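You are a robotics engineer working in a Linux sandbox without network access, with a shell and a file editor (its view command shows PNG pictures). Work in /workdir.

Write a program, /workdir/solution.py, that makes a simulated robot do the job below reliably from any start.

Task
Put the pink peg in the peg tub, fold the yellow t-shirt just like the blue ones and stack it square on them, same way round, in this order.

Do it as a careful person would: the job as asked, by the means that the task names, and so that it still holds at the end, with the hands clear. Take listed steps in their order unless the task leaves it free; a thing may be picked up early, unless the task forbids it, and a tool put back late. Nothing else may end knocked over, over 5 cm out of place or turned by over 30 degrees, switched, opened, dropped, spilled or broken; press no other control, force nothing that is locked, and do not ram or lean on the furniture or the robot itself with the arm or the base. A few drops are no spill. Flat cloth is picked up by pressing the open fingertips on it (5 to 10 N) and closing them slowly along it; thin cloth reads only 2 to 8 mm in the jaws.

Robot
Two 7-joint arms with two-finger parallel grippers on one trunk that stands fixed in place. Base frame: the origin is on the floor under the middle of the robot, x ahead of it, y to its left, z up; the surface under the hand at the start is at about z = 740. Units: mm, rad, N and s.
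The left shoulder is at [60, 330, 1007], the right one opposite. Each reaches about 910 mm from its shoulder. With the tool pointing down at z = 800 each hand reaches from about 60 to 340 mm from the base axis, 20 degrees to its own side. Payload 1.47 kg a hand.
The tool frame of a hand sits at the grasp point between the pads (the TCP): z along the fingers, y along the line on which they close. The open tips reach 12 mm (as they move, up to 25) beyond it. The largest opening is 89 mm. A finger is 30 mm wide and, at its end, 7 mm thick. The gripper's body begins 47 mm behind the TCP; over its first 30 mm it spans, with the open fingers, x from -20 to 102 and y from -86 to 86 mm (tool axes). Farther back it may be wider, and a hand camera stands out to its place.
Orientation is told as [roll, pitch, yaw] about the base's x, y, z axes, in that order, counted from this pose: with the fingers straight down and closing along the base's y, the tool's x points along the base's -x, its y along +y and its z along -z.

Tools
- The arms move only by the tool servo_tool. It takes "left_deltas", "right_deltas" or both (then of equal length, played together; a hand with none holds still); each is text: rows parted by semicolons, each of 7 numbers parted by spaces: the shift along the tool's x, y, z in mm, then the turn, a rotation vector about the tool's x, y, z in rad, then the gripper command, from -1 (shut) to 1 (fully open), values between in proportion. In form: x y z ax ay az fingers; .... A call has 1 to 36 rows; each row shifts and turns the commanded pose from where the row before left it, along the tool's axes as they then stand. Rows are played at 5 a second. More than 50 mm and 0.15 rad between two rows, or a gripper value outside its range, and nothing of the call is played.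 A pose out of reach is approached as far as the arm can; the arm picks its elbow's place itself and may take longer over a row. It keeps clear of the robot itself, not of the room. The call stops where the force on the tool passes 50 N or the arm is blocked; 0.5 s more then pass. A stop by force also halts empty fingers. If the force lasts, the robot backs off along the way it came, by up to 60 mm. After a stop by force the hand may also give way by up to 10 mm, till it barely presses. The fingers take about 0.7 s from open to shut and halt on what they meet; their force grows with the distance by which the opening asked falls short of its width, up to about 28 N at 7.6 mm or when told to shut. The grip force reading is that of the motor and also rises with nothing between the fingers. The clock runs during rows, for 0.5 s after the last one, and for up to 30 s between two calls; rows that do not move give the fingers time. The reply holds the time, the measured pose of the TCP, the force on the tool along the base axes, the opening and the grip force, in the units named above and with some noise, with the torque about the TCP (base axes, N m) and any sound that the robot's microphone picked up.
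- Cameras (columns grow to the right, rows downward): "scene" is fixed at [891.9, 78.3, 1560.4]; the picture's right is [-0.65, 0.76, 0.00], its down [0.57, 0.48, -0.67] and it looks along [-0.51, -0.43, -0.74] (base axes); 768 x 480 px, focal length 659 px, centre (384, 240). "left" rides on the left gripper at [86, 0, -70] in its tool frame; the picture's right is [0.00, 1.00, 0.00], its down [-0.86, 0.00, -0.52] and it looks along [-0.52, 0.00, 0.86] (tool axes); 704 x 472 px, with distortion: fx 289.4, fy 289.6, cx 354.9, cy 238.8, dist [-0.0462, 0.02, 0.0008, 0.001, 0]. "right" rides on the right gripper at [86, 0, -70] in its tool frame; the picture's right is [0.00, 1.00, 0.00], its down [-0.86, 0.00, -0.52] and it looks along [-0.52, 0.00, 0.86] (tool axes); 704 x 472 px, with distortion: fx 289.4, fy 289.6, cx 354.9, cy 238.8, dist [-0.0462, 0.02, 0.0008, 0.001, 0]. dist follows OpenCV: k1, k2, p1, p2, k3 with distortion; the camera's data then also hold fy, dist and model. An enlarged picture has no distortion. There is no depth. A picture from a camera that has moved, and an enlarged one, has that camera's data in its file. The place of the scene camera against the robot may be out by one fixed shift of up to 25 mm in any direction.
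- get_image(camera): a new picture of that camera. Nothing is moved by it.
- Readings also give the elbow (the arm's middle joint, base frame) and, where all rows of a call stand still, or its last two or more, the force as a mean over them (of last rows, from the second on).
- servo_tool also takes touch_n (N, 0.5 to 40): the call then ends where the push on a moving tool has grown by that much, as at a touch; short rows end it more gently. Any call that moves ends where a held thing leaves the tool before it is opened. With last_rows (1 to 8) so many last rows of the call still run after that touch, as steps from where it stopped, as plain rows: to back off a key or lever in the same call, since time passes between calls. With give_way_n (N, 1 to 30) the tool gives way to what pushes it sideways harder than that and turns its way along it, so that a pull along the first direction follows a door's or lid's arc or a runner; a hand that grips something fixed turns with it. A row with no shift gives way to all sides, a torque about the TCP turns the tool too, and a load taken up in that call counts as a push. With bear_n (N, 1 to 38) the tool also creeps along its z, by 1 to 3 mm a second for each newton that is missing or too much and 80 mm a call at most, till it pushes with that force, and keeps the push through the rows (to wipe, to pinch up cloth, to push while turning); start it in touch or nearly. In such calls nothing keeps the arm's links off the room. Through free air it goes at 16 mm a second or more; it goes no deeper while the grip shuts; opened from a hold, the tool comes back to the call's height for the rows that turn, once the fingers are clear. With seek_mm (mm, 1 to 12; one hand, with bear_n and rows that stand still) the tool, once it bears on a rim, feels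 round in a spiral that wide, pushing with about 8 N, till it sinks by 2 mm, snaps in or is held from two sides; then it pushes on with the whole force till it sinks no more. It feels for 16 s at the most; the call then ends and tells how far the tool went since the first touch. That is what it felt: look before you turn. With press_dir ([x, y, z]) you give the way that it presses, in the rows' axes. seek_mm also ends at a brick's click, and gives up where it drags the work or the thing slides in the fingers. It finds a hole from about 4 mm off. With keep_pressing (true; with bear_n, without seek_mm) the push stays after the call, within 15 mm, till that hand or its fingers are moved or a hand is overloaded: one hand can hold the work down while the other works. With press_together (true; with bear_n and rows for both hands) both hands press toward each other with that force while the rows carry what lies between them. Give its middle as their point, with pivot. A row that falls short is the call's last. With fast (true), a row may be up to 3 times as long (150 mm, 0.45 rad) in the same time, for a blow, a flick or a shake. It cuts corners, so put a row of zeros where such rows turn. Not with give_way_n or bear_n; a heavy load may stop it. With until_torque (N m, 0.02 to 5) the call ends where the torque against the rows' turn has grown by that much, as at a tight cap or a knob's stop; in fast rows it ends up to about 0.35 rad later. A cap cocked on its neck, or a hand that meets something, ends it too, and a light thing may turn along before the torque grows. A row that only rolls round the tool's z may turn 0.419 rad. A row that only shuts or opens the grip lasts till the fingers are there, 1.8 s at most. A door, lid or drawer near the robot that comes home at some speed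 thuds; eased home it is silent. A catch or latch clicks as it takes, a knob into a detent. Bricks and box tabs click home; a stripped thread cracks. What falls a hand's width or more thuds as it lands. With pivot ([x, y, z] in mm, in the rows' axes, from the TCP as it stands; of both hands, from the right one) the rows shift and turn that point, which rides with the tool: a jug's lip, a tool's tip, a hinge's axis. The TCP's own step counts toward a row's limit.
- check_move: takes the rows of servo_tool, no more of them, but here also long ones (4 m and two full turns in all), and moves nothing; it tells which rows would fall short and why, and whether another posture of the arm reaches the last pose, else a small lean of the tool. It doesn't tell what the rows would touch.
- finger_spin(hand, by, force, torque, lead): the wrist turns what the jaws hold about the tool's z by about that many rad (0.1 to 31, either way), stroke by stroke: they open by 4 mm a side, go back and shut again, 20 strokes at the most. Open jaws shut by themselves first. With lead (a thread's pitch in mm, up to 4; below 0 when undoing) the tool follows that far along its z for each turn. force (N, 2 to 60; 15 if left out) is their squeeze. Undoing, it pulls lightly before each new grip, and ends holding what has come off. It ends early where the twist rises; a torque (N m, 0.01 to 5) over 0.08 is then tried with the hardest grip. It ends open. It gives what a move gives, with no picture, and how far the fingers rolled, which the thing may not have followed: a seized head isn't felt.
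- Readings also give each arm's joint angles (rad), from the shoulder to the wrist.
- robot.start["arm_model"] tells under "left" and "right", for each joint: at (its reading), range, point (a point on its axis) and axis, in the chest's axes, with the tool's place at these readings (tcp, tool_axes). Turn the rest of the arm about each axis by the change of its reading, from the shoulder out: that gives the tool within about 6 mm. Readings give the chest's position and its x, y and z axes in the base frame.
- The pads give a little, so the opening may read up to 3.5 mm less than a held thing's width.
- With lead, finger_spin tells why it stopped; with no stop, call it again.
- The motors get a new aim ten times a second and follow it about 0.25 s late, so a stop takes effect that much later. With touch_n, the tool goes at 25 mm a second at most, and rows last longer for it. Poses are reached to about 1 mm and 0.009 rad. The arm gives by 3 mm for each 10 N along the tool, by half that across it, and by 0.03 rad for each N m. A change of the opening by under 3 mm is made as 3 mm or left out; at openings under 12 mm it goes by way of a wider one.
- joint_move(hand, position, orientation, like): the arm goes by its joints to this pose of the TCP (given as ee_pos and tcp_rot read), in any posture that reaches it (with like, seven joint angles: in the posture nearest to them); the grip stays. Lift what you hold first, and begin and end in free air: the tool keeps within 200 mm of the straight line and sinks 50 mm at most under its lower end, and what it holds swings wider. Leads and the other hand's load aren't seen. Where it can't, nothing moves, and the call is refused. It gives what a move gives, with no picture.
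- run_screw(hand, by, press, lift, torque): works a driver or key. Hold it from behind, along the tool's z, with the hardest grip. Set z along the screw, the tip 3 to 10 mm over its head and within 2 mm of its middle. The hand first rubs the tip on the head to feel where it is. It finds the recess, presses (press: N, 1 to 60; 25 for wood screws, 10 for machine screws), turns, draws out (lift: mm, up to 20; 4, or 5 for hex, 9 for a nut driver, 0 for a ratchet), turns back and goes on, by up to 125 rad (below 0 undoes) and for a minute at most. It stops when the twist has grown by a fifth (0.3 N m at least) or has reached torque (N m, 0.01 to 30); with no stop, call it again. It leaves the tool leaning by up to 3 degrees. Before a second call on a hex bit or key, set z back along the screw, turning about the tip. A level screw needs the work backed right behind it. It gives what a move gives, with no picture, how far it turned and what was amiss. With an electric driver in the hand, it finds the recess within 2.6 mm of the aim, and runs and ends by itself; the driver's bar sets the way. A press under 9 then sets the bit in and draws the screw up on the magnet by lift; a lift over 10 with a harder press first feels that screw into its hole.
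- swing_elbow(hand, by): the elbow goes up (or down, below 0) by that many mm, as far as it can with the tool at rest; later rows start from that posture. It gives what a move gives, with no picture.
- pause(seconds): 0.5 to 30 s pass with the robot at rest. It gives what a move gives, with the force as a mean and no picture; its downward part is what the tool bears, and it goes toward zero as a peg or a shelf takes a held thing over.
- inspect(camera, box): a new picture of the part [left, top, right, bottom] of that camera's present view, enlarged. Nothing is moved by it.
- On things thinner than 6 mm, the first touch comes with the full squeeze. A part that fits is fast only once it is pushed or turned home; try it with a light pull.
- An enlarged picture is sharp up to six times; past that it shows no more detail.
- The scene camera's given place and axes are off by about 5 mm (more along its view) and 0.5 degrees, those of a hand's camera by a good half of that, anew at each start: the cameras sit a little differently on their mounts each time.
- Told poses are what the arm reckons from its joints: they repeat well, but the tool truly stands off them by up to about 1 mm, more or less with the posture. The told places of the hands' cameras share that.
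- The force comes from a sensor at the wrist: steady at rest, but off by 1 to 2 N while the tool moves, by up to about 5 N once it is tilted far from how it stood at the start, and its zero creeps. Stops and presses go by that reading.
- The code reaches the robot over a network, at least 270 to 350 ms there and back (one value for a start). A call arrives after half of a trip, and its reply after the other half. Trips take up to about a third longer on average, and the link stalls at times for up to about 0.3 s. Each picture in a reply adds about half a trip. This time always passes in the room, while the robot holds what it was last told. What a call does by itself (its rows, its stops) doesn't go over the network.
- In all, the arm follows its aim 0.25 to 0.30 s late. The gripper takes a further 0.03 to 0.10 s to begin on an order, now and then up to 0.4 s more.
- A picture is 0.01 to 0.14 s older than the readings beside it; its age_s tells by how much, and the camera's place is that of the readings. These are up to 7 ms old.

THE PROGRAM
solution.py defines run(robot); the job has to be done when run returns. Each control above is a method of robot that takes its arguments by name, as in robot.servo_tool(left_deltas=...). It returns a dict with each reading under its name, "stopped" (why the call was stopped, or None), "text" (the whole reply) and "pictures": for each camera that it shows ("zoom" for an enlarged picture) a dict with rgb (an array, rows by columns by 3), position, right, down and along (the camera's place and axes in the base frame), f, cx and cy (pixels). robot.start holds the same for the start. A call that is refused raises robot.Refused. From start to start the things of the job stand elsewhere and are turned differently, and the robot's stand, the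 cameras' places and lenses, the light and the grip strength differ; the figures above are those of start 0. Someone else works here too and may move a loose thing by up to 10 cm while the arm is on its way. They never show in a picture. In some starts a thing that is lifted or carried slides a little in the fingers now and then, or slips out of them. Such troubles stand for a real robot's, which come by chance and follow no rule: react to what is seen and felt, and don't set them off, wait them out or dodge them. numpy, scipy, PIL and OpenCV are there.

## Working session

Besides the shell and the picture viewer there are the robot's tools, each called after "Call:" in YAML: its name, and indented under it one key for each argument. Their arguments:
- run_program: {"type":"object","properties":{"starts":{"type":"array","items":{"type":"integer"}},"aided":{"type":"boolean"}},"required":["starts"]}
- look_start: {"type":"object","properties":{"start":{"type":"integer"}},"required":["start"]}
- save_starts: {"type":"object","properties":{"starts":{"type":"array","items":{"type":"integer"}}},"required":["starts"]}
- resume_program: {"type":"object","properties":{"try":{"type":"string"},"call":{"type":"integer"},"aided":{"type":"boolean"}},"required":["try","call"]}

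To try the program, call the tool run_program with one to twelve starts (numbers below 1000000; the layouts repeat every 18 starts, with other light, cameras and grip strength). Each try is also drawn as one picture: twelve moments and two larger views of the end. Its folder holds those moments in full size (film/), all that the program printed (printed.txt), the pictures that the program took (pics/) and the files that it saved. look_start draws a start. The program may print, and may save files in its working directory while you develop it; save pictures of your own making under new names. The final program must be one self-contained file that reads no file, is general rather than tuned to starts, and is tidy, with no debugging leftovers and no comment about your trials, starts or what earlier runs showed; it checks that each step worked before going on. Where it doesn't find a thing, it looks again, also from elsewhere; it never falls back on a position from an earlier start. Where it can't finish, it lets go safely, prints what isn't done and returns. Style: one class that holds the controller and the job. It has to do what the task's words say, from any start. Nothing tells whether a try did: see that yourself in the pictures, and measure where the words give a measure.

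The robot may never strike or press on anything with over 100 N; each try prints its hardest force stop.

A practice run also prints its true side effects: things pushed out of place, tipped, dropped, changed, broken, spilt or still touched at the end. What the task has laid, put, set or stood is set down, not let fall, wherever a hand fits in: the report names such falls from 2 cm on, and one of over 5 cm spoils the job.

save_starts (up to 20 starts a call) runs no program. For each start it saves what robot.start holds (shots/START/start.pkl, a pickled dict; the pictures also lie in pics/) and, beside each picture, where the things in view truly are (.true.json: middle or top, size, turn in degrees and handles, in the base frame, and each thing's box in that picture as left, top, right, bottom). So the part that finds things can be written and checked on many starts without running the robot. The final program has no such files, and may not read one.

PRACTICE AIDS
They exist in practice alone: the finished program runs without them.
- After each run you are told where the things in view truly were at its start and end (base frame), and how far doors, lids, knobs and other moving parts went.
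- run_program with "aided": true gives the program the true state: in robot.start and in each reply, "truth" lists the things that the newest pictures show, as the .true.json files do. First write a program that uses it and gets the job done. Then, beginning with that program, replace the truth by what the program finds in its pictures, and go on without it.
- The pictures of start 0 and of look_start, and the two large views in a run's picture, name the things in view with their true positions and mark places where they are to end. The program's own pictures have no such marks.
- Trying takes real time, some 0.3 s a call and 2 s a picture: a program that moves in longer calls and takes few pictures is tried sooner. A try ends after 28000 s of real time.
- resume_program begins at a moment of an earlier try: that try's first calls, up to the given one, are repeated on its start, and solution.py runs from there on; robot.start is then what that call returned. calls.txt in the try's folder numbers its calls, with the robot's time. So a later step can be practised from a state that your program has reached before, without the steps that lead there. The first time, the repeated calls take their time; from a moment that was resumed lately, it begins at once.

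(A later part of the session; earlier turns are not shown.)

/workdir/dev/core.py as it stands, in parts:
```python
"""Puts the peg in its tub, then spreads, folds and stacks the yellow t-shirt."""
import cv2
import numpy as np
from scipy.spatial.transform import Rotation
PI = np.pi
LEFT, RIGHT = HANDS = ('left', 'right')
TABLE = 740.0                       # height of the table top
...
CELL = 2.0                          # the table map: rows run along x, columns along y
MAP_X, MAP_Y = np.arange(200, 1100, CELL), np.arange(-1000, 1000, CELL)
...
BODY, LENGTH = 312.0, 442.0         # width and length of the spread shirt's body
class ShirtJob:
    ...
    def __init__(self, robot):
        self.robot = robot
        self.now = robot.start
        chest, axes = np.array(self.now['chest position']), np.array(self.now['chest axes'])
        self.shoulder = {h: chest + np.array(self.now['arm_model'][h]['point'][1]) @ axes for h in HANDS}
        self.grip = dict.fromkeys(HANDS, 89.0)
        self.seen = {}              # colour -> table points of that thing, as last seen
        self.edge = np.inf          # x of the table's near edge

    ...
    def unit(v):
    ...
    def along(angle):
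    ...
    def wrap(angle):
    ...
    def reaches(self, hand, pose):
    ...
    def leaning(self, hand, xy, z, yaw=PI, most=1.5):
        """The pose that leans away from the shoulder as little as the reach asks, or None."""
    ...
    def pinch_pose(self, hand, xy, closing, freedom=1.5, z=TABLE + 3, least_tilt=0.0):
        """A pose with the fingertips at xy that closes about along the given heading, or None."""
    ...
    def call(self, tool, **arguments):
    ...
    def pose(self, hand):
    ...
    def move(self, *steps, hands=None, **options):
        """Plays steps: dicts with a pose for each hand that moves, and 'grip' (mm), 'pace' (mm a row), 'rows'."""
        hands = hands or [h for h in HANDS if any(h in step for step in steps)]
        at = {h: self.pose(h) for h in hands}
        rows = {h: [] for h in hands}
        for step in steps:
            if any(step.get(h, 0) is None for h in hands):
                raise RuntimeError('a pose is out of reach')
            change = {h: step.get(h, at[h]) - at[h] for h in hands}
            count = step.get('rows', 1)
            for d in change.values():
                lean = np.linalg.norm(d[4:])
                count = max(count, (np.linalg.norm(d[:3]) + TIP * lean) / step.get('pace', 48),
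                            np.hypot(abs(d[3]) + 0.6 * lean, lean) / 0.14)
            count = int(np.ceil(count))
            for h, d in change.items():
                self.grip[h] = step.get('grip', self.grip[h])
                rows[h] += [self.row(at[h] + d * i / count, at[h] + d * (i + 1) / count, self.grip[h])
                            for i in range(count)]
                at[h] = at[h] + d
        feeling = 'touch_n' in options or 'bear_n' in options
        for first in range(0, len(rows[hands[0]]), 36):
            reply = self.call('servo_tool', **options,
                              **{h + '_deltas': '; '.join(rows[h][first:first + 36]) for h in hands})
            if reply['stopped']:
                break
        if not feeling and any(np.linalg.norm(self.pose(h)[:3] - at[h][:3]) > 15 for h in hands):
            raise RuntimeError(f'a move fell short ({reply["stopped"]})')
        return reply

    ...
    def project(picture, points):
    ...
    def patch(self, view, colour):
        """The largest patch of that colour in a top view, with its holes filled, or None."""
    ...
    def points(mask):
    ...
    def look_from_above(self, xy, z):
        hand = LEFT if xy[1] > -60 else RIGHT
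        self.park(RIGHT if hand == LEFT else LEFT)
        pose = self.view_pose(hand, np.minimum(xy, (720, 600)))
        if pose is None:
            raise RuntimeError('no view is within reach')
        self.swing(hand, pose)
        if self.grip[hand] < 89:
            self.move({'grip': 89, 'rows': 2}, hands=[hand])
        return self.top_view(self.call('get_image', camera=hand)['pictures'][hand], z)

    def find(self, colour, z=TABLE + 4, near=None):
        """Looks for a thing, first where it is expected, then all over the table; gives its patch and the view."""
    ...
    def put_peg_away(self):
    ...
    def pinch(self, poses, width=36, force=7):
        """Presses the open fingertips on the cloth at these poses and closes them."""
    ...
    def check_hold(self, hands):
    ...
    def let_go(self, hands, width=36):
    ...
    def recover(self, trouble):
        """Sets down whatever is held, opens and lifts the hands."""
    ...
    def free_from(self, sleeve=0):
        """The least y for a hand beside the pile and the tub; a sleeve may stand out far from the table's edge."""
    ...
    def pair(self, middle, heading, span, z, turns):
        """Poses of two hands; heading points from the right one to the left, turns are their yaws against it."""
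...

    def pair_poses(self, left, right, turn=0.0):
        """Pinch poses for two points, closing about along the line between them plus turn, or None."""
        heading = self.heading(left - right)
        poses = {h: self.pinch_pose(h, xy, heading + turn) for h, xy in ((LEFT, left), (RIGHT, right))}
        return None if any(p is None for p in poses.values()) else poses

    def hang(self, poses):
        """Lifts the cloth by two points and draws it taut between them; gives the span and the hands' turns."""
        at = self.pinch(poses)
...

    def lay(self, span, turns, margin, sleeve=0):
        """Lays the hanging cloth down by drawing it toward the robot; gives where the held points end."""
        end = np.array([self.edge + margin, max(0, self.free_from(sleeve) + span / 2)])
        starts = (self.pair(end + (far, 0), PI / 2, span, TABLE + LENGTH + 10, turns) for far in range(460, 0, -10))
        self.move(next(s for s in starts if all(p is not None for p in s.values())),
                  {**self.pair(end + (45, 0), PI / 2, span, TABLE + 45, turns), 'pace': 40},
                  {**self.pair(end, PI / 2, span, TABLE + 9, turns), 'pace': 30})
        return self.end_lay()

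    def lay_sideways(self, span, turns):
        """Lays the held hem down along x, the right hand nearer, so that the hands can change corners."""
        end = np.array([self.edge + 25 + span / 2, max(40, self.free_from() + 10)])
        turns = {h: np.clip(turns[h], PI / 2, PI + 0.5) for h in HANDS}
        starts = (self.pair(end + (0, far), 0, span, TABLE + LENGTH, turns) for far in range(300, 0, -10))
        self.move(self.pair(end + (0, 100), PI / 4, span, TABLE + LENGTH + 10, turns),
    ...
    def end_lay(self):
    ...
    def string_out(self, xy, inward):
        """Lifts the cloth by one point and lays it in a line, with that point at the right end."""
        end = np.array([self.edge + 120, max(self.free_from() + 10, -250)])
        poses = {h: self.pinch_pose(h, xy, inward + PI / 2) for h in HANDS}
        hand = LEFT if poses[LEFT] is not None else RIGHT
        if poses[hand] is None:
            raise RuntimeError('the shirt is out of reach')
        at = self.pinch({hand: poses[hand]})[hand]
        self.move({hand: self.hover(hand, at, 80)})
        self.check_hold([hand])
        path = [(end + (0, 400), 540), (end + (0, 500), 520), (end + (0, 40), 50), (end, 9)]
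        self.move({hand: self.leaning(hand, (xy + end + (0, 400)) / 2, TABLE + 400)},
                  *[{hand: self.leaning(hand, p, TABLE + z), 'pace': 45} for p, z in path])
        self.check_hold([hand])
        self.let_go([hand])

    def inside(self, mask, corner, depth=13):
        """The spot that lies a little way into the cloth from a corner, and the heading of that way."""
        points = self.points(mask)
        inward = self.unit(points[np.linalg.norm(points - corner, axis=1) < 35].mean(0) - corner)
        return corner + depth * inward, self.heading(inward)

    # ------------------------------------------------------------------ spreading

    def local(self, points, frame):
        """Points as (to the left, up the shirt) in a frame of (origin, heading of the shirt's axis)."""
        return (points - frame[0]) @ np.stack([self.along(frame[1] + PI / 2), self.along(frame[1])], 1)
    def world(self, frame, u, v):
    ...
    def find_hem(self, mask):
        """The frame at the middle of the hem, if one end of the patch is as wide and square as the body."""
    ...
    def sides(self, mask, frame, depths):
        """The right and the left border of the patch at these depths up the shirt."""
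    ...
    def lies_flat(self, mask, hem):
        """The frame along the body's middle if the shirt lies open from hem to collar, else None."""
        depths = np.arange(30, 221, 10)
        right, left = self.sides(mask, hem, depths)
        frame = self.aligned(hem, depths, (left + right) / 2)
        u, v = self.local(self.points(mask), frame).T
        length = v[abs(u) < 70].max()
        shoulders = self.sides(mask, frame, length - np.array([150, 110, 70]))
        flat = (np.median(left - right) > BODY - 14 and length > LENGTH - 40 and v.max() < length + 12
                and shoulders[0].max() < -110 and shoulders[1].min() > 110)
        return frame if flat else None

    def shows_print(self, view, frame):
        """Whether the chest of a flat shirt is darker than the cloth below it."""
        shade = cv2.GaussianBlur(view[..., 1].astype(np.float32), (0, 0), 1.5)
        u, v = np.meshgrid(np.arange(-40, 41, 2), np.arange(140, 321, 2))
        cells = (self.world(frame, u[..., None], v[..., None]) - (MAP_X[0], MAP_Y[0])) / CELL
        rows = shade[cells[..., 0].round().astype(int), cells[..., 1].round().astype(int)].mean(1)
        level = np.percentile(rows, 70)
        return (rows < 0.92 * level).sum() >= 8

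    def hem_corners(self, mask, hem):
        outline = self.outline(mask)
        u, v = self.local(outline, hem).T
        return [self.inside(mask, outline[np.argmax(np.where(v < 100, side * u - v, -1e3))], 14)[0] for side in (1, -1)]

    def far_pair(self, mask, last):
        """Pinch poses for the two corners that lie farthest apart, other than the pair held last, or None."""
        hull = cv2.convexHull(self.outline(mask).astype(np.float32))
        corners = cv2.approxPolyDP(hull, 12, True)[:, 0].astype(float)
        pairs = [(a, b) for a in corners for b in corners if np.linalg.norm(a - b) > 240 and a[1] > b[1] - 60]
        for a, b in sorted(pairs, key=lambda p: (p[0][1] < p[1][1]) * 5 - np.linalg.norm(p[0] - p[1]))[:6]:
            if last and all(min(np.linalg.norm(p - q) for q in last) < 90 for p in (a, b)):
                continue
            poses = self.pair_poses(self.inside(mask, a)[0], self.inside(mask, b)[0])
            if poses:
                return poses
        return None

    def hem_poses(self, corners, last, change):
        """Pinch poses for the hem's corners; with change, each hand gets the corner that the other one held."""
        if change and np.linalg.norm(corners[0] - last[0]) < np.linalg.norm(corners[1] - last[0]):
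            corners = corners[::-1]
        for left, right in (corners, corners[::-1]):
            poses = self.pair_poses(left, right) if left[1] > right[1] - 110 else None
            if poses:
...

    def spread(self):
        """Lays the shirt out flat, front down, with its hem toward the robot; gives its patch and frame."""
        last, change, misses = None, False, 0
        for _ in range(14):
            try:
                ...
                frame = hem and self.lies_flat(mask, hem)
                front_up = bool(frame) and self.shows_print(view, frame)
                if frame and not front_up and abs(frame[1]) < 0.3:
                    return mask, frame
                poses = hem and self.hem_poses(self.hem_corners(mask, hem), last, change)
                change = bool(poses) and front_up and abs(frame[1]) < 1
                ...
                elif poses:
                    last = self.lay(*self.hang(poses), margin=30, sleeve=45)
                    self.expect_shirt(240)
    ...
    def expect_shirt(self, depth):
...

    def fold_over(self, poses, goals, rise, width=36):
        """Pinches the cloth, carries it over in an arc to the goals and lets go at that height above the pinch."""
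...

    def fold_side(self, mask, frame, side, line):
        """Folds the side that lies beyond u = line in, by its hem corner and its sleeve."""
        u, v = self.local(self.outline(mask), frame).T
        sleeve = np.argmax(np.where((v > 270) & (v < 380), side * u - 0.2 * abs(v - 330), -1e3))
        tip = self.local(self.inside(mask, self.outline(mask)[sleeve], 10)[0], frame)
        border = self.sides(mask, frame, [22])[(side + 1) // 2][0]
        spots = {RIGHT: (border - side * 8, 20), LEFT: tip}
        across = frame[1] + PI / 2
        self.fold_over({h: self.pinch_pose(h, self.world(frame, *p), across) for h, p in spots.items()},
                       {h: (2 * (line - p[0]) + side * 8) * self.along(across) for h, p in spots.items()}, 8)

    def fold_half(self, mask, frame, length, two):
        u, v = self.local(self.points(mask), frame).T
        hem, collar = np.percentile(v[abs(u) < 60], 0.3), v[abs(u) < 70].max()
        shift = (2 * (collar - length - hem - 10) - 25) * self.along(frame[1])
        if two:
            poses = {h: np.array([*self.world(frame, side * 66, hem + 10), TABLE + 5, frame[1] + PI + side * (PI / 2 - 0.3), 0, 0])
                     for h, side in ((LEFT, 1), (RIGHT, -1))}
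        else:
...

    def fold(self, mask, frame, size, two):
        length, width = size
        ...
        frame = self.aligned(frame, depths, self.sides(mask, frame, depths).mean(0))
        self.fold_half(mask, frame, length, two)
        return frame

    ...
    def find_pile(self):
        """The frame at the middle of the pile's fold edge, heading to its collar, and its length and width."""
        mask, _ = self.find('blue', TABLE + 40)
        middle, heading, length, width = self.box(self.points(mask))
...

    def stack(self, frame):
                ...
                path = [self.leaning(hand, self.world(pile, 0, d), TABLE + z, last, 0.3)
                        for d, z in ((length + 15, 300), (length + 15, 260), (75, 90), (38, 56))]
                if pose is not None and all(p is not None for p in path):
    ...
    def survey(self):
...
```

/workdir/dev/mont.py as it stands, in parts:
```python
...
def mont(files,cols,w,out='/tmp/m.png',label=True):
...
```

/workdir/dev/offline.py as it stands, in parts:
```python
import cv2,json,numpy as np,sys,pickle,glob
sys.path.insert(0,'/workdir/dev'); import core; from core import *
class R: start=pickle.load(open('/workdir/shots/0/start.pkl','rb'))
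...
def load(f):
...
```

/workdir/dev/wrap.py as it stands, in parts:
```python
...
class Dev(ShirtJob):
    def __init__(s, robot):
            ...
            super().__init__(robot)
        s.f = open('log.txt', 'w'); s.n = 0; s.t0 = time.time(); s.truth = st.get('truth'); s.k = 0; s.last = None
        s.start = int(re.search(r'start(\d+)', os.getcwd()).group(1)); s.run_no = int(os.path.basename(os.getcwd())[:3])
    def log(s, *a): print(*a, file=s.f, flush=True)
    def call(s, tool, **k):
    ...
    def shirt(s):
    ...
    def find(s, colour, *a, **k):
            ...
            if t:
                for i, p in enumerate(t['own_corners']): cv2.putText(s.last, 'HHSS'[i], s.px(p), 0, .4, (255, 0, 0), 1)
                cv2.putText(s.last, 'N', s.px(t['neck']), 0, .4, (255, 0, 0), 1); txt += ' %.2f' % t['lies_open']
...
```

View /tmp/m.png

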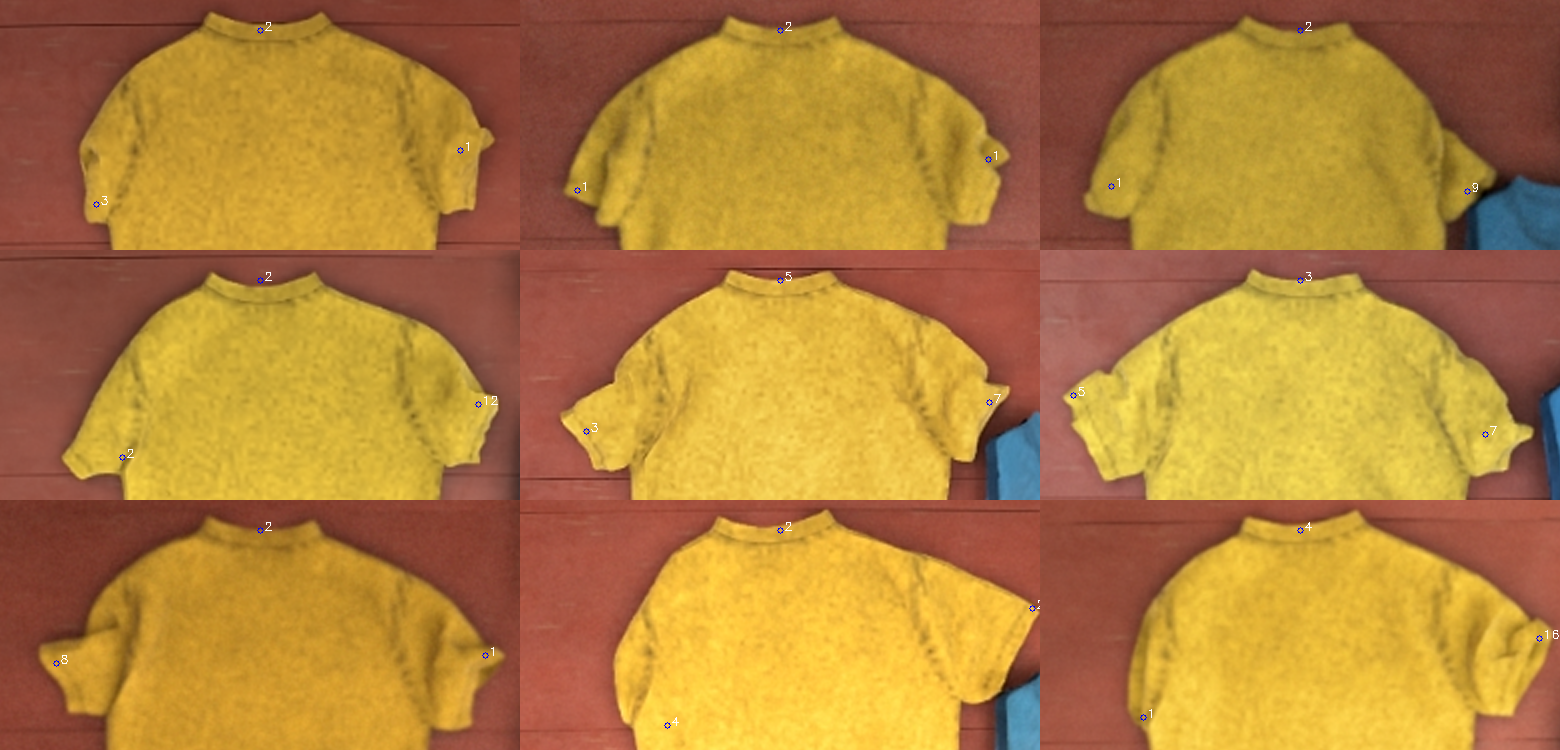

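```bash
cd /workdir; cp dev/core.py dev/core_013.py; cat > /tmp/t.py <<'E'
import sys; sys.path.insert(0,'/workdir/dev'); from offline import *; from mont import mont
def corners(mask):
    hull=cv2.convexHull(cv2.findNonZero(mask))
    filled=J.points(cv2.fillConvexPoly(np.zeros_like(mask),hull,1))
    cs=cv2.approxPolyDP(hull,6,True)[:,0,::-1]*CELL+(MAP_X[0],MAP_Y[0])
    return [(c,2*(np.linalg.norm(filled-c,axis=1)<70).sum()*CELL**2/70**2) for c in cs]
def contrast(view,frame,lo,hi):
    shade=cv2.GaussianBlur(view[...,1].astype(np.float32),(0,0),1.0)
    u,v=np.meshgrid(np.arange(-80,81,2),np.arange(lo,hi,2))
    cells=(J.world(frame,u[...,None],v[...,None])-(MAP_X[0],MAP_Y[0]))/CELL
    g=shade[cells[...,0].round().astype(int),cells[...,1].round().astype(int)]
    mid=g[:,abs(u[0])<=38].mean(1); fl=g[:,abs(u[0])>=62].mean(1)
    r=mid/fl; r=r/np.median(r)
    return np.sort(r)[:15].mean(), v[np.argmin(r),0]
T=[];F=[]
for f in sorted(glob.glob('/workdir/runs/01[23]_*/v*.pkl')):
    d=load(f); t=d['truth']; m=J.patch(d['view'],'yellow')
    if t is None or m is None: continue
    oc=np.array(t['own_corners'])[:,:2]
    if m.sum()*4>40000:
        for c,a in corners(m): (T if np.linalg.norm(oc-c,axis=1).min()<45 else F).append(a)
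    hem=J.find_hem(m)
    if hem:
        u,v=J.local(J.points(m),hem).T; L=v[abs(u)<70].max()
        H=J.local(oc[:2],hem); 
        print(f[14:],'L%d'%L,'hd %.2f'%hem[1],'chir',int(np.sign(H[0,0]-H[1,0])),'Hv',H[:,1].round(),'contrast %.3f at %d'%contrast(d['view'],hem,130,min(340,L-10)))
print(np.histogram(T,np.arange(0.4,3.3,.2))[0]); print(np.histogram(F,np.arange(0.4,3.3,.2))[0])
E
python3 /tmp/t.py 2>&1 | awk 'NR%2==1 || /\[.*\]$/' | cut -c1-110 | tail -70
```

```text
012_start0/v08.pkl L316 hd 3.09 chir 1 Hv [13. 11.] contrast 0.812 at 304
012_start1/v07.pkl L268 hd -3.09 chir -1 Hv [ 9. 17.] contrast 0.889 at 170
012_start1/v11.pkl L312 hd -2.91 chir -1 Hv [45. 17.] contrast 0.814 at 302
012_start11/v15.pkl L271 hd -3.06 chir -1 Hv [10.  9.] contrast 0.909 at 260
012_start11/v17.pkl L294 hd 3.09 chir -1 Hv [ 7. 19.] contrast 0.948 at 218
012_start13/v08.pkl L345 hd -1.44 chir 1 Hv [ 6. 12.] contrast 0.826 at 278
012_start13/v11.pkl L310 hd -2.98 chir -1 Hv [13.  7.] contrast 0.894 at 216
012_start15/v18.pkl L290 hd 3.04 chir 1 Hv [ 5. 11.] contrast 0.963 at 250
012_start16/v10.pkl L304 hd 3.09 chir 1 Hv [50. 15.] contrast 0.958 at 196
012_start3/v07.pkl L263 hd -3.09 chir -1 Hv [12. 10.] contrast 0.925 at 252
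012_start3/v10.pkl L318 hd 1.52 chir 1 Hv [ 3. 10.] contrast 0.957 at 300
012_start6/v17.pkl L313 hd -3.12 chir 1 Hv [ 1. 14.] contrast 0.929 at 234
012_start7/v07.pkl L291 hd 3.12 chir -1 Hv [3. 3.] contrast 0.928 at 210
012_start8/v09.pkl L423 hd 1.49 chir -1 Hv [6. 3.] contrast 0.944 at 234
013_start0/v09.pkl L399 hd 0.03 chir -1 Hv [20. 28.] contrast 0.967 at 146
013_start0/v11.pkl L383 hd 0.00 chir -1 Hv [19. 22.] contrast 0.886 at 280
013_start0/v13.pkl L379 hd 0.00 chir -1 Hv [20. 21.] contrast 0.890 at 288
013_start0/v15.pkl L383 hd -0.03 chir -1 Hv [24. 13.] contrast 0.875 at 162
013_start0/v17.pkl L373 hd -0.05 chir -1 Hv [24.  6.] contrast 0.872 at 264
013_start0/v19.pkl L392 hd -0.03 chir -1 Hv [24. 14.] contrast 0.935 at 206
013_start1/v11.pkl L400 hd 0.03 chir -1 Hv [22. 40.] contrast 0.980 at 146
013_start1/v13.pkl L393 hd 0.03 chir -1 Hv [32. 44.] contrast 0.916 at 142
013_start10/v08.pkl L296 hd 3.12 chir 1 Hv [7. 5.] contrast 0.884 at 248
013_start10/v10.pkl L394 hd 0.03 chir -1 Hv [33. 30.] contrast 0.971 at 138
013_start10/v12.pkl L391 hd 0.00 chir -1 Hv [34. 24.] contrast 0.961 at 164
013_start10/v14.pkl L381 hd 0.00 chir -1 Hv [34. 23.] contrast 0.936 at 186
013_start10/v16.pkl L379 hd 0.00 chir -1 Hv [38. 26.] contrast 0.955 at 130
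013_start10/v18.pkl L385 hd 0.00 chir -1 Hv [37. 25.] contrast 0.960 at 130
013_start11/v08.pkl L322 hd -3.09 chir 1 Hv [9. 6.] contrast 0.916 at 236
013_start13/v08.pkl L315 hd 3.09 chir 1 Hv [ 9. 17.] contrast 0.881 at 304
013_start13/v10.pkl L377 hd 0.03 chir -1 Hv [47. 38.] contrast 0.877 at 294
013_start13/v12.pkl L371 hd 0.00 chir -1 Hv [39. 37.] contrast 0.831 at 336
013_start13/v14.pkl L377 hd 0.00 chir -1 Hv [40. 41.] contrast 0.854 at 334
013_start13/v16.pkl L375 hd 0.00 chir -1 Hv [42. 39.] contrast 0.859 at 286
013_start13/v18.pkl L369 hd -0.03 chir -1 Hv [40. 37.] contrast 0.856 at 264
013_start16/v08.pkl L318 hd 2.98 chir 1 Hv [ 6. 37.] contrast 0.866 at 242
013_start16/v10.pkl L392 hd -0.03 chir -1 Hv [39. 33.] contrast 0.970 at 134
013_start16/v12.pkl L384 hd -0.03 chir -1 Hv [37. 33.] contrast 0.906 at 272
013_start16/v14.pkl L391 hd -0.03 chir -1 Hv [38. 30.] contrast 0.975 at 236
013_start16/v16.pkl L369 hd 0.00 chir -1 Hv [32. 30.] contrast 0.867 at 262
013_start16/v18.pkl L393 hd 0.00 chir -1 Hv [36. 32.] contrast 0.977 at 162
013_start4/v08.pkl L273 hd -3.12 chir 1 Hv [11.  5.] contrast 0.863 at 242
013_start4/v10.pkl L396 hd 0.03 chir -1 Hv [40. 34.] contrast 0.943 at 164
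013_start4/v12.pkl L373 hd -0.03 chir -1 Hv [41. 23.] contrast 0.900 at 134
013_start4/v14.pkl L368 hd -0.03 chir -1 Hv [40. 24.] contrast 0.900 at 294
013_start4/v16.pkl L357 hd -0.05 chir -1 Hv [40. 24.] contrast 0.911 at 216
013_start4/v18.pkl L366 hd -0.03 chir -1 Hv [41. 24.] contrast 0.854 at 276
013_start5/v08.pkl L302 hd 3.12 chir 1 Hv [5. 9.] contrast 0.783 at 292
013_start5/v10.pkl L381 hd 0.03 chir -1 Hv [38. 42.] contrast 0.945 at 186
013_start5/v12.pkl L349 hd 0.03 chir -1 Hv [36. 38.] contrast 0.852 at 336
013_start5/v14.pkl L371 hd -0.03 chir -1 Hv [46. 42.] contrast 0.928 at 218
013_start5/v16.pkl L355 hd -0.03 chir -1 Hv [46. 44.] contrast 0.940 at 240
013_start5/v18.pkl L360 hd 0.03 chir -1 Hv [38. 49.] contrast 0.895 at 338
013_start6/v16.pkl L313 hd -3.09 chir 1 Hv [5. 7.] contrast 0.929 at 224
013_start7/v08.pkl L325 hd 3.06 chir 1 Hv [ 2. -3.] contrast 0.808 at 266
013_start7/v10.pkl L384 hd -0.03 chir -1 Hv [43. 38.] contrast 0.917 at 172
013_start7/v12.pkl L368 hd -0.03 chir -1 Hv [33. 25.] contrast 0.946 at 282
013_start7/v14.pkl L353 hd 0.03 chir -1 Hv [-4. 26.] contrast 0.853 at 286
013_start7/v16.pkl L353 hd -0.03 chir -1 Hv [-4. 22.] contrast 0.830 at 304
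013_start7/v18.pkl L367 hd -0.03 chir -1 Hv [-2. 21.] contrast 0.873 at 302
013_start8/v08.pkl L305 hd 3.04 chir 1 Hv [6. 6.] contrast 0.862 at 228
013_start8/v10.pkl L382 hd -0.03 chir -1 Hv [38. 32.] contrast 0.900 at 130
013_start8/v12.pkl L367 hd 0.00 chir -1 Hv [33. 30.] contrast 0.908 at 324
013_start8/v14.pkl L369 hd -0.03 chir -1 Hv [37. 27.] contrast 0.947 at 326
013_start8/v16.pkl L364 hd -0.03 chir -1 Hv [40. 27.] contrast 0.932 at 322
013_start8/v18.pkl L366 hd 0.03 chir -1 Hv [34. 33.] contrast 0.867 at 330
[  0   0   0   1   7  18  40 251 179 102  81  56  15   7]
[  0   0   0   0   0   0   6  23  55 119  71 184 171  69]
```

```bash
cd /workdir; cat > /tmp/t.py <<'E'
import sys; sys.path.insert(0,'/workdir/dev'); from offline import *; from mont import mont
fs=[]
for f in ['013_start13/v08','013_start16/v08','013_start7/v08','013_start1/v10','012_start13/v08','013_start13/v12','013_start7/v16','013_start5/v12']:
    d=load(f'/workdir/runs/{f}.pkl'); m=J.patch(d['view'],'yellow'); r,c=np.argwhere(m).mean(0).astype(int)
    v=cv2.GaussianBlur(d['view'].astype(np.float32),(0,0),1.2)[max(0,r-130):r+130,c-130:c+130][::-1,::-1]; mm=m[max(0,r-130):r+130,c-130:c+130][::-1,::-1]>0
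    a=v[...,2]/(v[...,0]+1); a=(a-np.median(a[mm]))*1200+100
    b=v[...,1]/(v[...,0]+1); b=(b-np.median(b[mm]))*2000+100
    g=lambda x:cv2.cvtColor((np.clip(x,0,255)*mm).astype(np.uint8),cv2.COLOR_GRAY2BGR)
    fs.append(np.vstack([cv2.resize(x,(260,260)) for x in (v[...,::-1].astype(np.uint8),g(a),g(b))]))
mont(fs,8,200)
E
python3 /tmp/t.py
```

```text
(no output)
```

View /tmp/m.png

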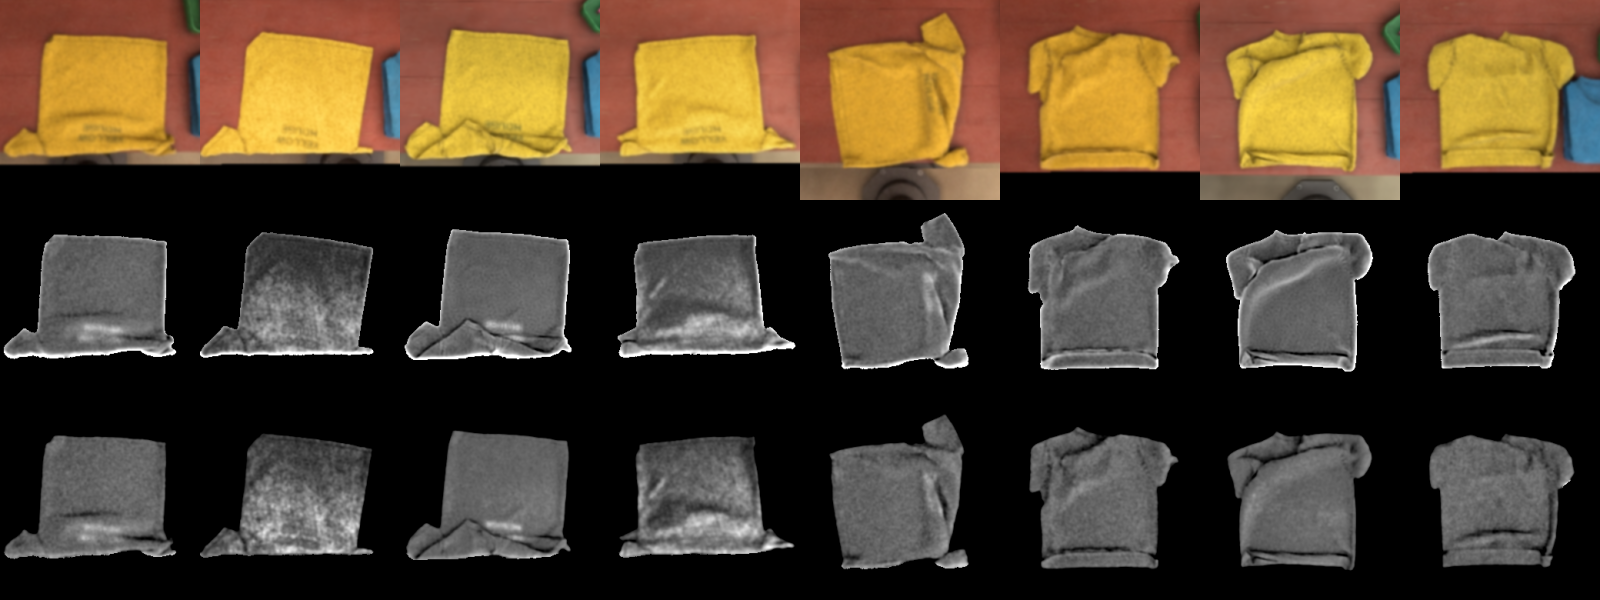

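```bash
cd /workdir; python3 - <<'E'
import re
s=open('dev/core.py').read()
def rep(name,new):
    global s
    m=re.search(r'    def %s\(.*?(?=\n    def |\n    @static|\n    # -----|\Z)'%name,s,re.S); assert m,name
    s=s[:m.start()]+new.strip('\n')+'\n'+s[m.end():]
def sub(a,b):
    global s
    assert s.count(a)==1,(a,s.count(a)); s=s.replace(a,b)
sub("np.hypot(abs(d[3]) + 0.6 * lean, lean) / 0.14)","np.hypot(abs(d[3]) + 0.6 * lean, lean) / (0.4 if step.get('pace', 0) > 50 else 0.14))")
rep('pair_poses','''
    def pair_poses(self, left, right, turn=0.0):
        """Pinch poses for two points; they close along the line between them, turned outward by turn. Or None."""
        heading = self.heading(left - right)
        poses = {h: self.pinch_pose(h, xy, heading + side * turn, 1.5 if turn == 0 else 0.8)
                 for h, xy, side in ((LEFT, left, 1), (RIGHT, right, -1))}
        return None if any(p is None for p in poses.values()) else poses
''')
rep('lay','''
    def lay(self, span, turns, margin, sleeve=0):
        """Lays the hanging cloth down by drawing it toward the robot; gives where the held points end."""
        end = np.array([self.edge + margin, max(0, self.free_from(sleeve) + span / 2)])
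        far = self.farthest(end, span, turns, 560 if sleeve else 460)
        path = [(far, 452), (far - 30, 395), (far / 2, 220), (45, 45), (0, 9)] if sleeve else [(far, 452), (45, 45), (0, 9)]
        self.move(*[{**self.pair(end + (d, 0), PI / 2, span, TABLE + z, turns), 'pace': 48 if z > 450 else 35}
                    for d, z in path])
        return self.end_lay()

    def farthest(self, end, span, turns, most):
        return next(far for far in range(most, 0, -10)
                    if all(p is not None for p in self.pair(end + (far, 0), PI / 2, span, TABLE + 452, turns).values()))
''')
sub("end = np.array([self.edge + 120, max(self.free_from() + 10, -250)])","end = np.array([self.edge + 120, max(self.free_from() + 40, -200)])")
rep('inside','''
    def inside(self, mask, corner, depth=13):
        """The spot that lies a little way into the cloth from a corner, clear of pile and tub, and that way."""
        points = self.points(mask)
        inward = self.unit(points[np.linalg.norm(points - corner, axis=1) < 35].mean(0) - corner)
        things = np.vstack([self.seen['blue'], self.seen['green']])
        while depth < 60 and np.linalg.norm(things - corner - depth * inward, axis=1).min() < 40:
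            depth += 4
        return corner + depth * inward, self.heading(inward)
''')
sub("length > LENGTH - 40 and","length > LENGTH - 60 and")
rep('shows_print','''
    def shows_print(self, view, frame, depths):
        """Whether, at these depths up the shirt, its middle has rows that are darker than the cloth beside them."""
        shade = cv2.GaussianBlur(view[..., 1].astype(np.float32), (0, 0), 1)
        u, v = np.meshgrid(np.arange(-80, 81, 2), np.arange(*depths, 2))
        cells = (self.world(frame, u[..., None], v[..., None]) - (MAP_X[0], MAP_Y[0])) / CELL
        rows = shade[cells[..., 0].round().astype(int), cells[..., 1].round().astype(int)]
        ratio = rows[:, abs(u[0]) < 40].mean(1) / rows[:, abs(u[0]) > 60].mean(1)
        return np.sort(ratio)[:15].mean() < 0.91 * np.percentile(ratio, 80)
''')
rep('hem_corners','''
    def hem_corners(self, mask, hem):
        outline = self.outline(mask)
        u, v = self.local(outline, hem).T
        return [self.inside(mask, outline[np.argmax(np.where(v < 100, side * u - v, -1e3))], 20)[0] for side in (1, -1)]
''')
rep('far_pair','''
    def sharp_corners(self, mask):
        hull = cv2.convexHull(cv2.findNonZero(mask))
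        filled = self.points(cv2.fillConvexPoly(np.zeros_like(mask), hull, 1))
        corners = cv2.approxPolyDP(hull, 6, True)[:, 0, ::-1] * CELL + (MAP_X[0], MAP_Y[0])
        angles = np.array([2 * (np.linalg.norm(filled - c, axis=1) < 70).sum() * (CELL / 70) ** 2 for c in corners])
        return [(c, a) for c, a in zip(corners, angles) if a < max(2.3, np.sort(angles)[1] + 0.01)]

    def far_pair(self, mask, last):
        """Pinch poses for two corners that lie far apart and far from the line that was held last, or None."""
        def worth(pair):
            (a, angle_a), (b, angle_b) = pair
            if last is None:
                return np.linalg.norm(a - b)
            depths = abs(self.local(np.array([a, b]), (last[1], self.heading(last[0] - last[1])))[:, 0])
            return depths.sum() + 0.3 * np.linalg.norm(a - b) - 150 * (angle_a + angle_b)

        corners = sorted(self.sharp_corners(mask), key=lambda c: -c[0][1])
        for (a, _), (b, _) in sorted(itertools.combinations(corners, 2), key=worth, reverse=True):
            repeated = last is not None and all(min(np.linalg.norm(p - q) for q in last) < 90 for p in (a, b))
            if np.linalg.norm(a - b) > 240 and not repeated:
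                poses = self.pair_poses(self.inside(mask, a)[0], self.inside(mask, b)[0])
                if poses:
                    return poses
        return None
''')
sub("import cv2\n","import itertools\n\nimport cv2\n")
sub("poses = self.pair_poses(left, right) if left[1] > right[1] - 110 else None","poses = self.pair_poses(left, right, turn * np.sign(np.cos(self.heading(left - right) - hem[1] - PI / 2))) if left[1] > right[1] - 110 else None")
sub("def hem_poses(self, corners, last, change):","def hem_poses(self, mask, hem, last, change, turn=PI / 4):")
sub("        if change and np.linalg.norm(corners[0]","        corners = self.hem_corners(mask, hem)\n        if change and np.linalg.norm(corners[0]")
sub("self.hem_poses(self.hem_corners(mask, hem), last, change)","self.hem_poses(mask, hem, last, change)")
sub("self.shows_print(view, frame)","self.shows_print(view, frame, (180, 320))")
sub("last = self.lay(*self.hang(poses), margin=30, sleeve=45)","last = self.lay_hem(*self.hang(poses))")
sub("for _ in range(14):","for _ in range(self.cycles):")
rep('fold_over','''
    def fold_over(self, poses, shifts):
        """Pinches the cloth and carries it over in an arc by these shifts."""
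        at = self.pinch(poses)
        self.check_hold(poses)
        steps = []
        for t in np.linspace(0, 1, 9)[1:]:
            step = {'pace': 40}
            for h in poses:
                height = 0.42 * np.linalg.norm(shifts[h]) * np.sin(PI * t) + 8 * t
                step[h] = self.shifted(h, at[h], shifts[h] * (t / 2 + (1 - np.cos(PI * t)) / 4), height)
            steps.append(step)
        self.move(*steps)
        self.check_hold(poses)
        self.let_go(list(poses), 30)
''')
rep('hover','''
    def shifted(self, hand, pose, shift, height):
        moved = pose + np.array([*shift, height, 0, 0, 0])
        return moved if self.reaches(hand, moved) else self.leaning(hand, moved[:2], moved[2], pose[3])

    def hover(self, hand, pose, height):
        return self.shifted(hand, pose, (0, 0), height)
''')
rep('fold_side','''
    def fold_side(self, mask, frame, side, line):
        """Folds the side that lies beyond u = line in, by its sleeve and its hem corner."""
        u, v = self.local(self.outline(mask), frame).T
        sleeve = np.argmax(np.where((v > 270) & (v < 390), side * u - 0.2 * abs(v - 340), -1e3))
        tip = self.local(self.inside(mask, self.outline(mask)[sleeve], 10)[0], frame)
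        corner = (self.sides(mask, frame, [24])[(side + 1) // 2][0] - side * 8, 20)
        across = frame[1] + PI / 2
        for turns in ([{LEFT: tip, RIGHT: corner}], [{LEFT: tip}, {LEFT: corner}]):
            poses = [{h: self.pinch_pose(h, self.world(frame, *p), across, 0.8) for h, p in t.items()} for t in turns]
            if all(p is not None for t in poses for p in t.values()):
                for spots, pinches in zip(turns, poses):
                    self.fold_over(pinches, {h: (2 * (line - p[0]) + side * 18) * self.along(across)
                                             for h, p in spots.items()})
                return
        raise RuntimeError('the side of the shirt is out of reach')
''')
rep('fold_half','''
    def fold_half(self, mask, frame, length):
        """Lifts the hem by its corners, draws the strip nearer and folds the hem over toward the collar."""
        u, v = self.local(self.points(mask), frame).T
        hem, collar = np.percentile(v[abs(u) < 70], 0.3), v[abs(u) < 70].max()
        at = self.pinch({h: np.array([*self.world(frame, side * 68, hem + 10), TABLE + 5,
                                      frame[1] + PI + side * (PI / 2 - 0.2), 0, 0])
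                         for h, side in ((LEFT, 1), (RIGHT, -1))})
        self.check_hold(HANDS)
        back = self.edge - 20 - self.world(frame, 0, hem + 10)[0]
        goal = back + 305 + (collar - hem - 440) - 52 + (collar - hem - 440) - 2 * (length - 230)
        path = [(back / 3, 70), (back, 170), (back, 200)] + [
            (back + (goal - back) * np.sin(a), 16 + 184 * np.cos(a)) for a in np.linspace(0, PI / 2, 7)[1:]]
        self.move(*[{**{h: self.shifted(h, at[h], d * self.along(frame[1]), z) for h in HANDS}, 'pace': 30}
                    for d, z in path])
        self.check_hold(HANDS)
        self.let_go(HANDS, 30)
''')
sub("def fold(self, mask, frame, size, two):","def fold(self, mask, frame, size):")
sub("self.fold_half(mask, frame, length, two)","self.fold_half(mask, frame, length + 5)\n        self.expect_shirt(160)")
sub("mask, _ = self.find('blue', TABLE + 40)","mask, _ = self.find('blue', TABLE + 25)")
sub("""for d, z in ((length + 15, 300), (length + 15, 260), (75, 90), (38, 56))]""","""for d, z in ((length + 45, 300), (length + 5, 250), (length - 70, 195), (70, 90), (28, 56))]""")
sub("        self.check_hold([hand])\n        self.move({hand: path[0], 'pace': 30}, {'rows': 3}, *[{hand: p, 'pace': 18} for p in path[1:]])\n",
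    "        self.check_hold([hand])\n        self.snap('lift')\n        self.move({hand: path[0], 'pace': 30}, {'rows': 3})\n        self.snap('over')\n        self.move(*[{hand: p, 'pace': 18} for p in path[1:3]])\n        self.snap('touch')\n        self.move(*[{hand: p, 'pace': 18} for p in path[3:]])\n        self.snap('down')\n")
open('dev/core.py','w').write(s)
E
cat >> dev/wrap.py <<'E'
    cycles = 6; shot = 0
    def snap(s, name, centre=None, size=330):
        hs = [h for h in HANDS if s.grip[h] == 0]
        if centre is None:
            centre = np.mean([s.pose(h)[:3] for h in hs], 0); centre[2] = (centre[2]+TABLE)/2
        p = dict(s.scene); p.setdefault('dist', [0]*5); p.setdefault('fy', p['f'])
        u, v = s.project(p, np.array(centre, float)); r = size/2*p['f']/((np.array(centre)-p['position'])@p['along'])
        r = min(r, 235); u = np.clip(u, r, 767-r); v = np.clip(v, r, 479-r)
        im = s.call('inspect', camera='scene', box=[int(u-r), int(v-r), int(u+r), int(v+r)])['pictures']['zoom']['rgb']
        s.shot += 1; cv2.imwrite('s%02d_%s.png' % (s.shot, name), im[..., ::-1])
    def measure(s, pile, size):
        mask, view = s.find('yellow', TABLE + 55, near=s.world(pile, 0, 115))
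        u, v = s.local(s.points(mask), pile).T
        s.log('RESULT u %.0f %.0f (%.0f)  v %.0f %.0f (%.0f) fill %.2f print %s' % (u.min(), u.max(), size[1]/2, v.min(), v.max(), size[0], len(u)*4/np.ptp(u)/np.ptp(v), s.shows_print(view, pile, (10, 110))), s.shirt())
        s.snap('end', [*s.world(pile, 0, 115), 790])
E
sed -i "s/        s.f = open('log.txt', 'w');/        s.scene = st['pictures'].get('scene') or s.call0(robot); s.f = open('log.txt', 'w');/; s/    def log(s, \*a)/    def call0(s, robot): return robot.get_image(camera='scene')['pictures']['scene']\n    def log(s, *a)/" dev/wrap.py
cat > dev/exp.py <<'E'
STARTS = [18, 22, 23, 25, 26, 28, 31, 34, 29, 19, 33, 24]
class Exp(Dev):
    def hem_corners(s, mask, hem):
        if s.hem != 'across': return super().hem_corners(mask, hem)
        o = s.outline(mask); u, v = s.local(o, hem).T; out = []
        for side in (1, -1):
            cu = s.local(o[np.argmax(np.where(v < 100, side*u-v, -1e3))], hem)[0] - side*18
            out.append(s.world(hem, cu, v[abs(u-cu) < 4].min()+9))
        return out
    def hem_poses(s, mask, hem, last, change):
        return super().hem_poses(mask, hem, last, change, PI/2-0.15 if s.hem == 'across' else PI/4)
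    def lay_hem(s, span, turns):
        s.log('  turns', turns, span)
        if s.hem == 'mirror': turns = {LEFT: -PI/4+0.1, RIGHT: 5*PI/4-0.1}
        end = np.array([s.edge+45, max(0, s.free_from(45)+span/2)])
        P = lambda d, z: s.pair(end+(d, 0), PI/2, span, TABLE+z, turns)
        s.move(P(80, 470), {'rows': 2}); s.snap('hang', size=560)
        if 'shake' in s.way:
            base = {h: s.leaning(h, P(170, 520)[h][:2], TABLE+520, P(170, 520)[h][3]) for h in HANDS}
            Q = lambda d, z: {**{h: base[h]+np.array([d, 0, z, 0, 0, 0]) for h in HANDS}, 'pace': 140}
            s.move(Q(-110, -50), {'rows': 2}, Q(0, 0), Q(-110, -50), Q(0, 0), Q(-110, -50), Q(0, 0), Q(-110, -50), {'rows': 6}, fast=True)
            s.check_hold(HANDS); s.snap('shaken', size=560)
        if 'fling' not in s.way: return s.lay(span, turns, 45, 45)
        far = min(s.farthest(end, span, turns, 560) - 40, 330)
        top = P(far, 480)
        Q = lambda d, z: {h: top[h]+np.array([d-far, 0, z-480, 0, 0, 0]) for h in HANDS}
        s.move(Q(far-330, 465), {'rows': 4})
        s.move({**Q(far, 480), 'pace': 120}, {**Q(far-60, 250), 'pace': 130}, fast=True)
        s.snap('flung', [*(end+(400, 0)), 800], size=600)
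        s.move({**P(45, 45), 'pace': 35}, {**P(0, 9), 'pace': 30})
        return s.end_lay()
def run(robot):
    s = Exp(robot); k = STARTS.index(s.start)
    s.hem = ['mirror', 'across', 'diag'][k % 3]; s.way = ['slow', 'shake', 'fling', 'shake+fling'][k % 4]
    s.log('VARIANT', s.hem, s.way)
    try:
        s.survey()
        pile, size = s.find_pile(); s.log('PILE', pile, size)
        s.log('PEG', s.put_peg_away())
        flat = s.spread(); s.log('FLAT', s.n, flat and flat[1])
        if flat:
            try:
                frame = s.fold(*flat, size)
                s.stack(frame)
                s.measure(pile, size)
            except RuntimeError as e:
                s.recover(e)
    except Exception:
        s.log('CRASH', traceback.format_exc())
E
cat > dev/build.sh <<'E'
cd /workdir; cat dev/core.py dev/wrap.py dev/exp.py > solution.py; python3 -m pyflakes solution.py 2>/dev/null; python3 -c "import ast;ast.parse(open('solution.py').read())"
E
sh dev/build.sh; python3 - <<'E'
import sys; sys.path.insert(0,'/workdir/dev'); from offline import *
ns={}; exec(open('/workdir/solution.py').read(),ns)
X=ns['Exp'].__new__(ns['Exp']); X.__dict__.update(J.__dict__)
for f in ['013_start13/v08','013_start8/v08','013_start16/v08','013_start15/v08','013_start6/v08','013_start15/v09','013_start0/v07']:
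    d=load(f'/workdir/runs/{f}.pkl'); m=J.patch(d['view'],'yellow'); hem=J.find_hem(m); X.edge=d['edge']
    X.seen={'blue':np.array([[0,-900.]]),'green':np.array([[0,-900.]])}
    print(f, np.array(d['truth']['own_corners'])[:,:2].tolist())
    if hem:
        for X.hem in ('mirror','across'):
            p=X.hem_poses(m,hem,None,False); print('  ',X.hem,p and {h:q.round(2).tolist() for h,q in p.items()})
    else:
        y=J.points(m)[:,1]; p=X.far_pair(m,None if f.endswith('07') else [np.array([X.edge+15,y.max()-15]),np.array([X.edge+15,y.min()+15])]); print('   far',p and {h:q.round(2).tolist() for h,q in p.items()})
E
```

```text
013_start13/v08 [[612.0, -203.0], [620.0, 99.0], [337.0, 203.0], [335.0, -203.0]]
   mirror {'left': [615.68, 77.98, 743.0, 2.3, 0.0, -0.0], 'right': [601.48, -190.4, 743.0, 3.87, 0.0, 0.0]}
   across {'left': [625.22, 68.44, 743.0, 1.66, 0.0, -0.0], 'right': [609.21, -187.72, 743.0, 4.5, 0.0, 0.0]}
013_start8/v08 [[699.0, -174.0], [731.0, 130.0], [428.0, 213.0], [417.0, -155.0]]
   mirror {'left': [715.85, 118.2, 743.0, 2.25, 0.0, -0.0], 'right': [686.8, -156.97, 743.0, 3.82, 0.0, 0.0]}
   across {'left': [723.45, 112.8, 743.0, 1.61, 0.0, -0.0], 'right': [695.02, -153.38, 743.0, 4.46, 0.0, 0.0]}
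013_start16/v08 [[598.0, 79.0], [613.0, 370.0], [317.0, 526.0], [317.0, 81.0]]
   mirror {'left': [625.23, 369.08, 743.0, 2.23, 0.0, -0.0], 'right': [590.86, 104.61, 743.0, 3.8, 0.0, 0.0]}
   across {'left': [635.69, 359.09, 743.0, 4.72, 0.0, 0.0], 'right': [599.31, 106.65, 743.0, 4.42, 0.0, 0.0]}
013_start15/v08 [[624.0, 147.0], [678.0, 390.0], [412.0, 541.0], [385.0, 150.0]]
   far {'left': [415.99, 539.15, 743.0, 3.63, 0.0, 0.0], 'right': [634.62, 144.95, 744.49, 3.63, 0.13, 0.07]}
013_start6/v08 [[558.0, 244.0], [402.0, 471.0], [637.0, 334.0], [397.0, 25.0]]
   far {'left': [627.03, 337.02, 743.0, 2.49, 0.0, -0.0], 'right': [390.38, 25.33, 743.0, 2.49, 0.0, -0.0]}
013_start15/v09 [[396.0, 158.0], [565.0, 366.0], [392.0, 653.0], [643.0, 296.0]]
   far {'left': [378.19, 641.49, 743.0, 3.78, 0.0, 0.0], 'right': [642.82, 298.46, 749.44, 3.78, 0.56, 0.41]}
013_start0/v07 [[496.0, -16.0], [441.0, 71.0], [467.0, 102.0], [444.0, -223.0]]
   far {'left': [485.11, 89.33, 743.0, 3.11, 0.0, -0.0], 'right': [475.85, -247.18, 743.0, 3.11, 0.0, -0.0]}
```

```bash
cd /workdir; sed -i 's/if np.linalg.norm(a - b) > 240 and not repeated/if np.linalg.norm(a - b) > 200 and not repeated/' dev/core.py; sh dev/build.sh
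```

```text
(no output)
```

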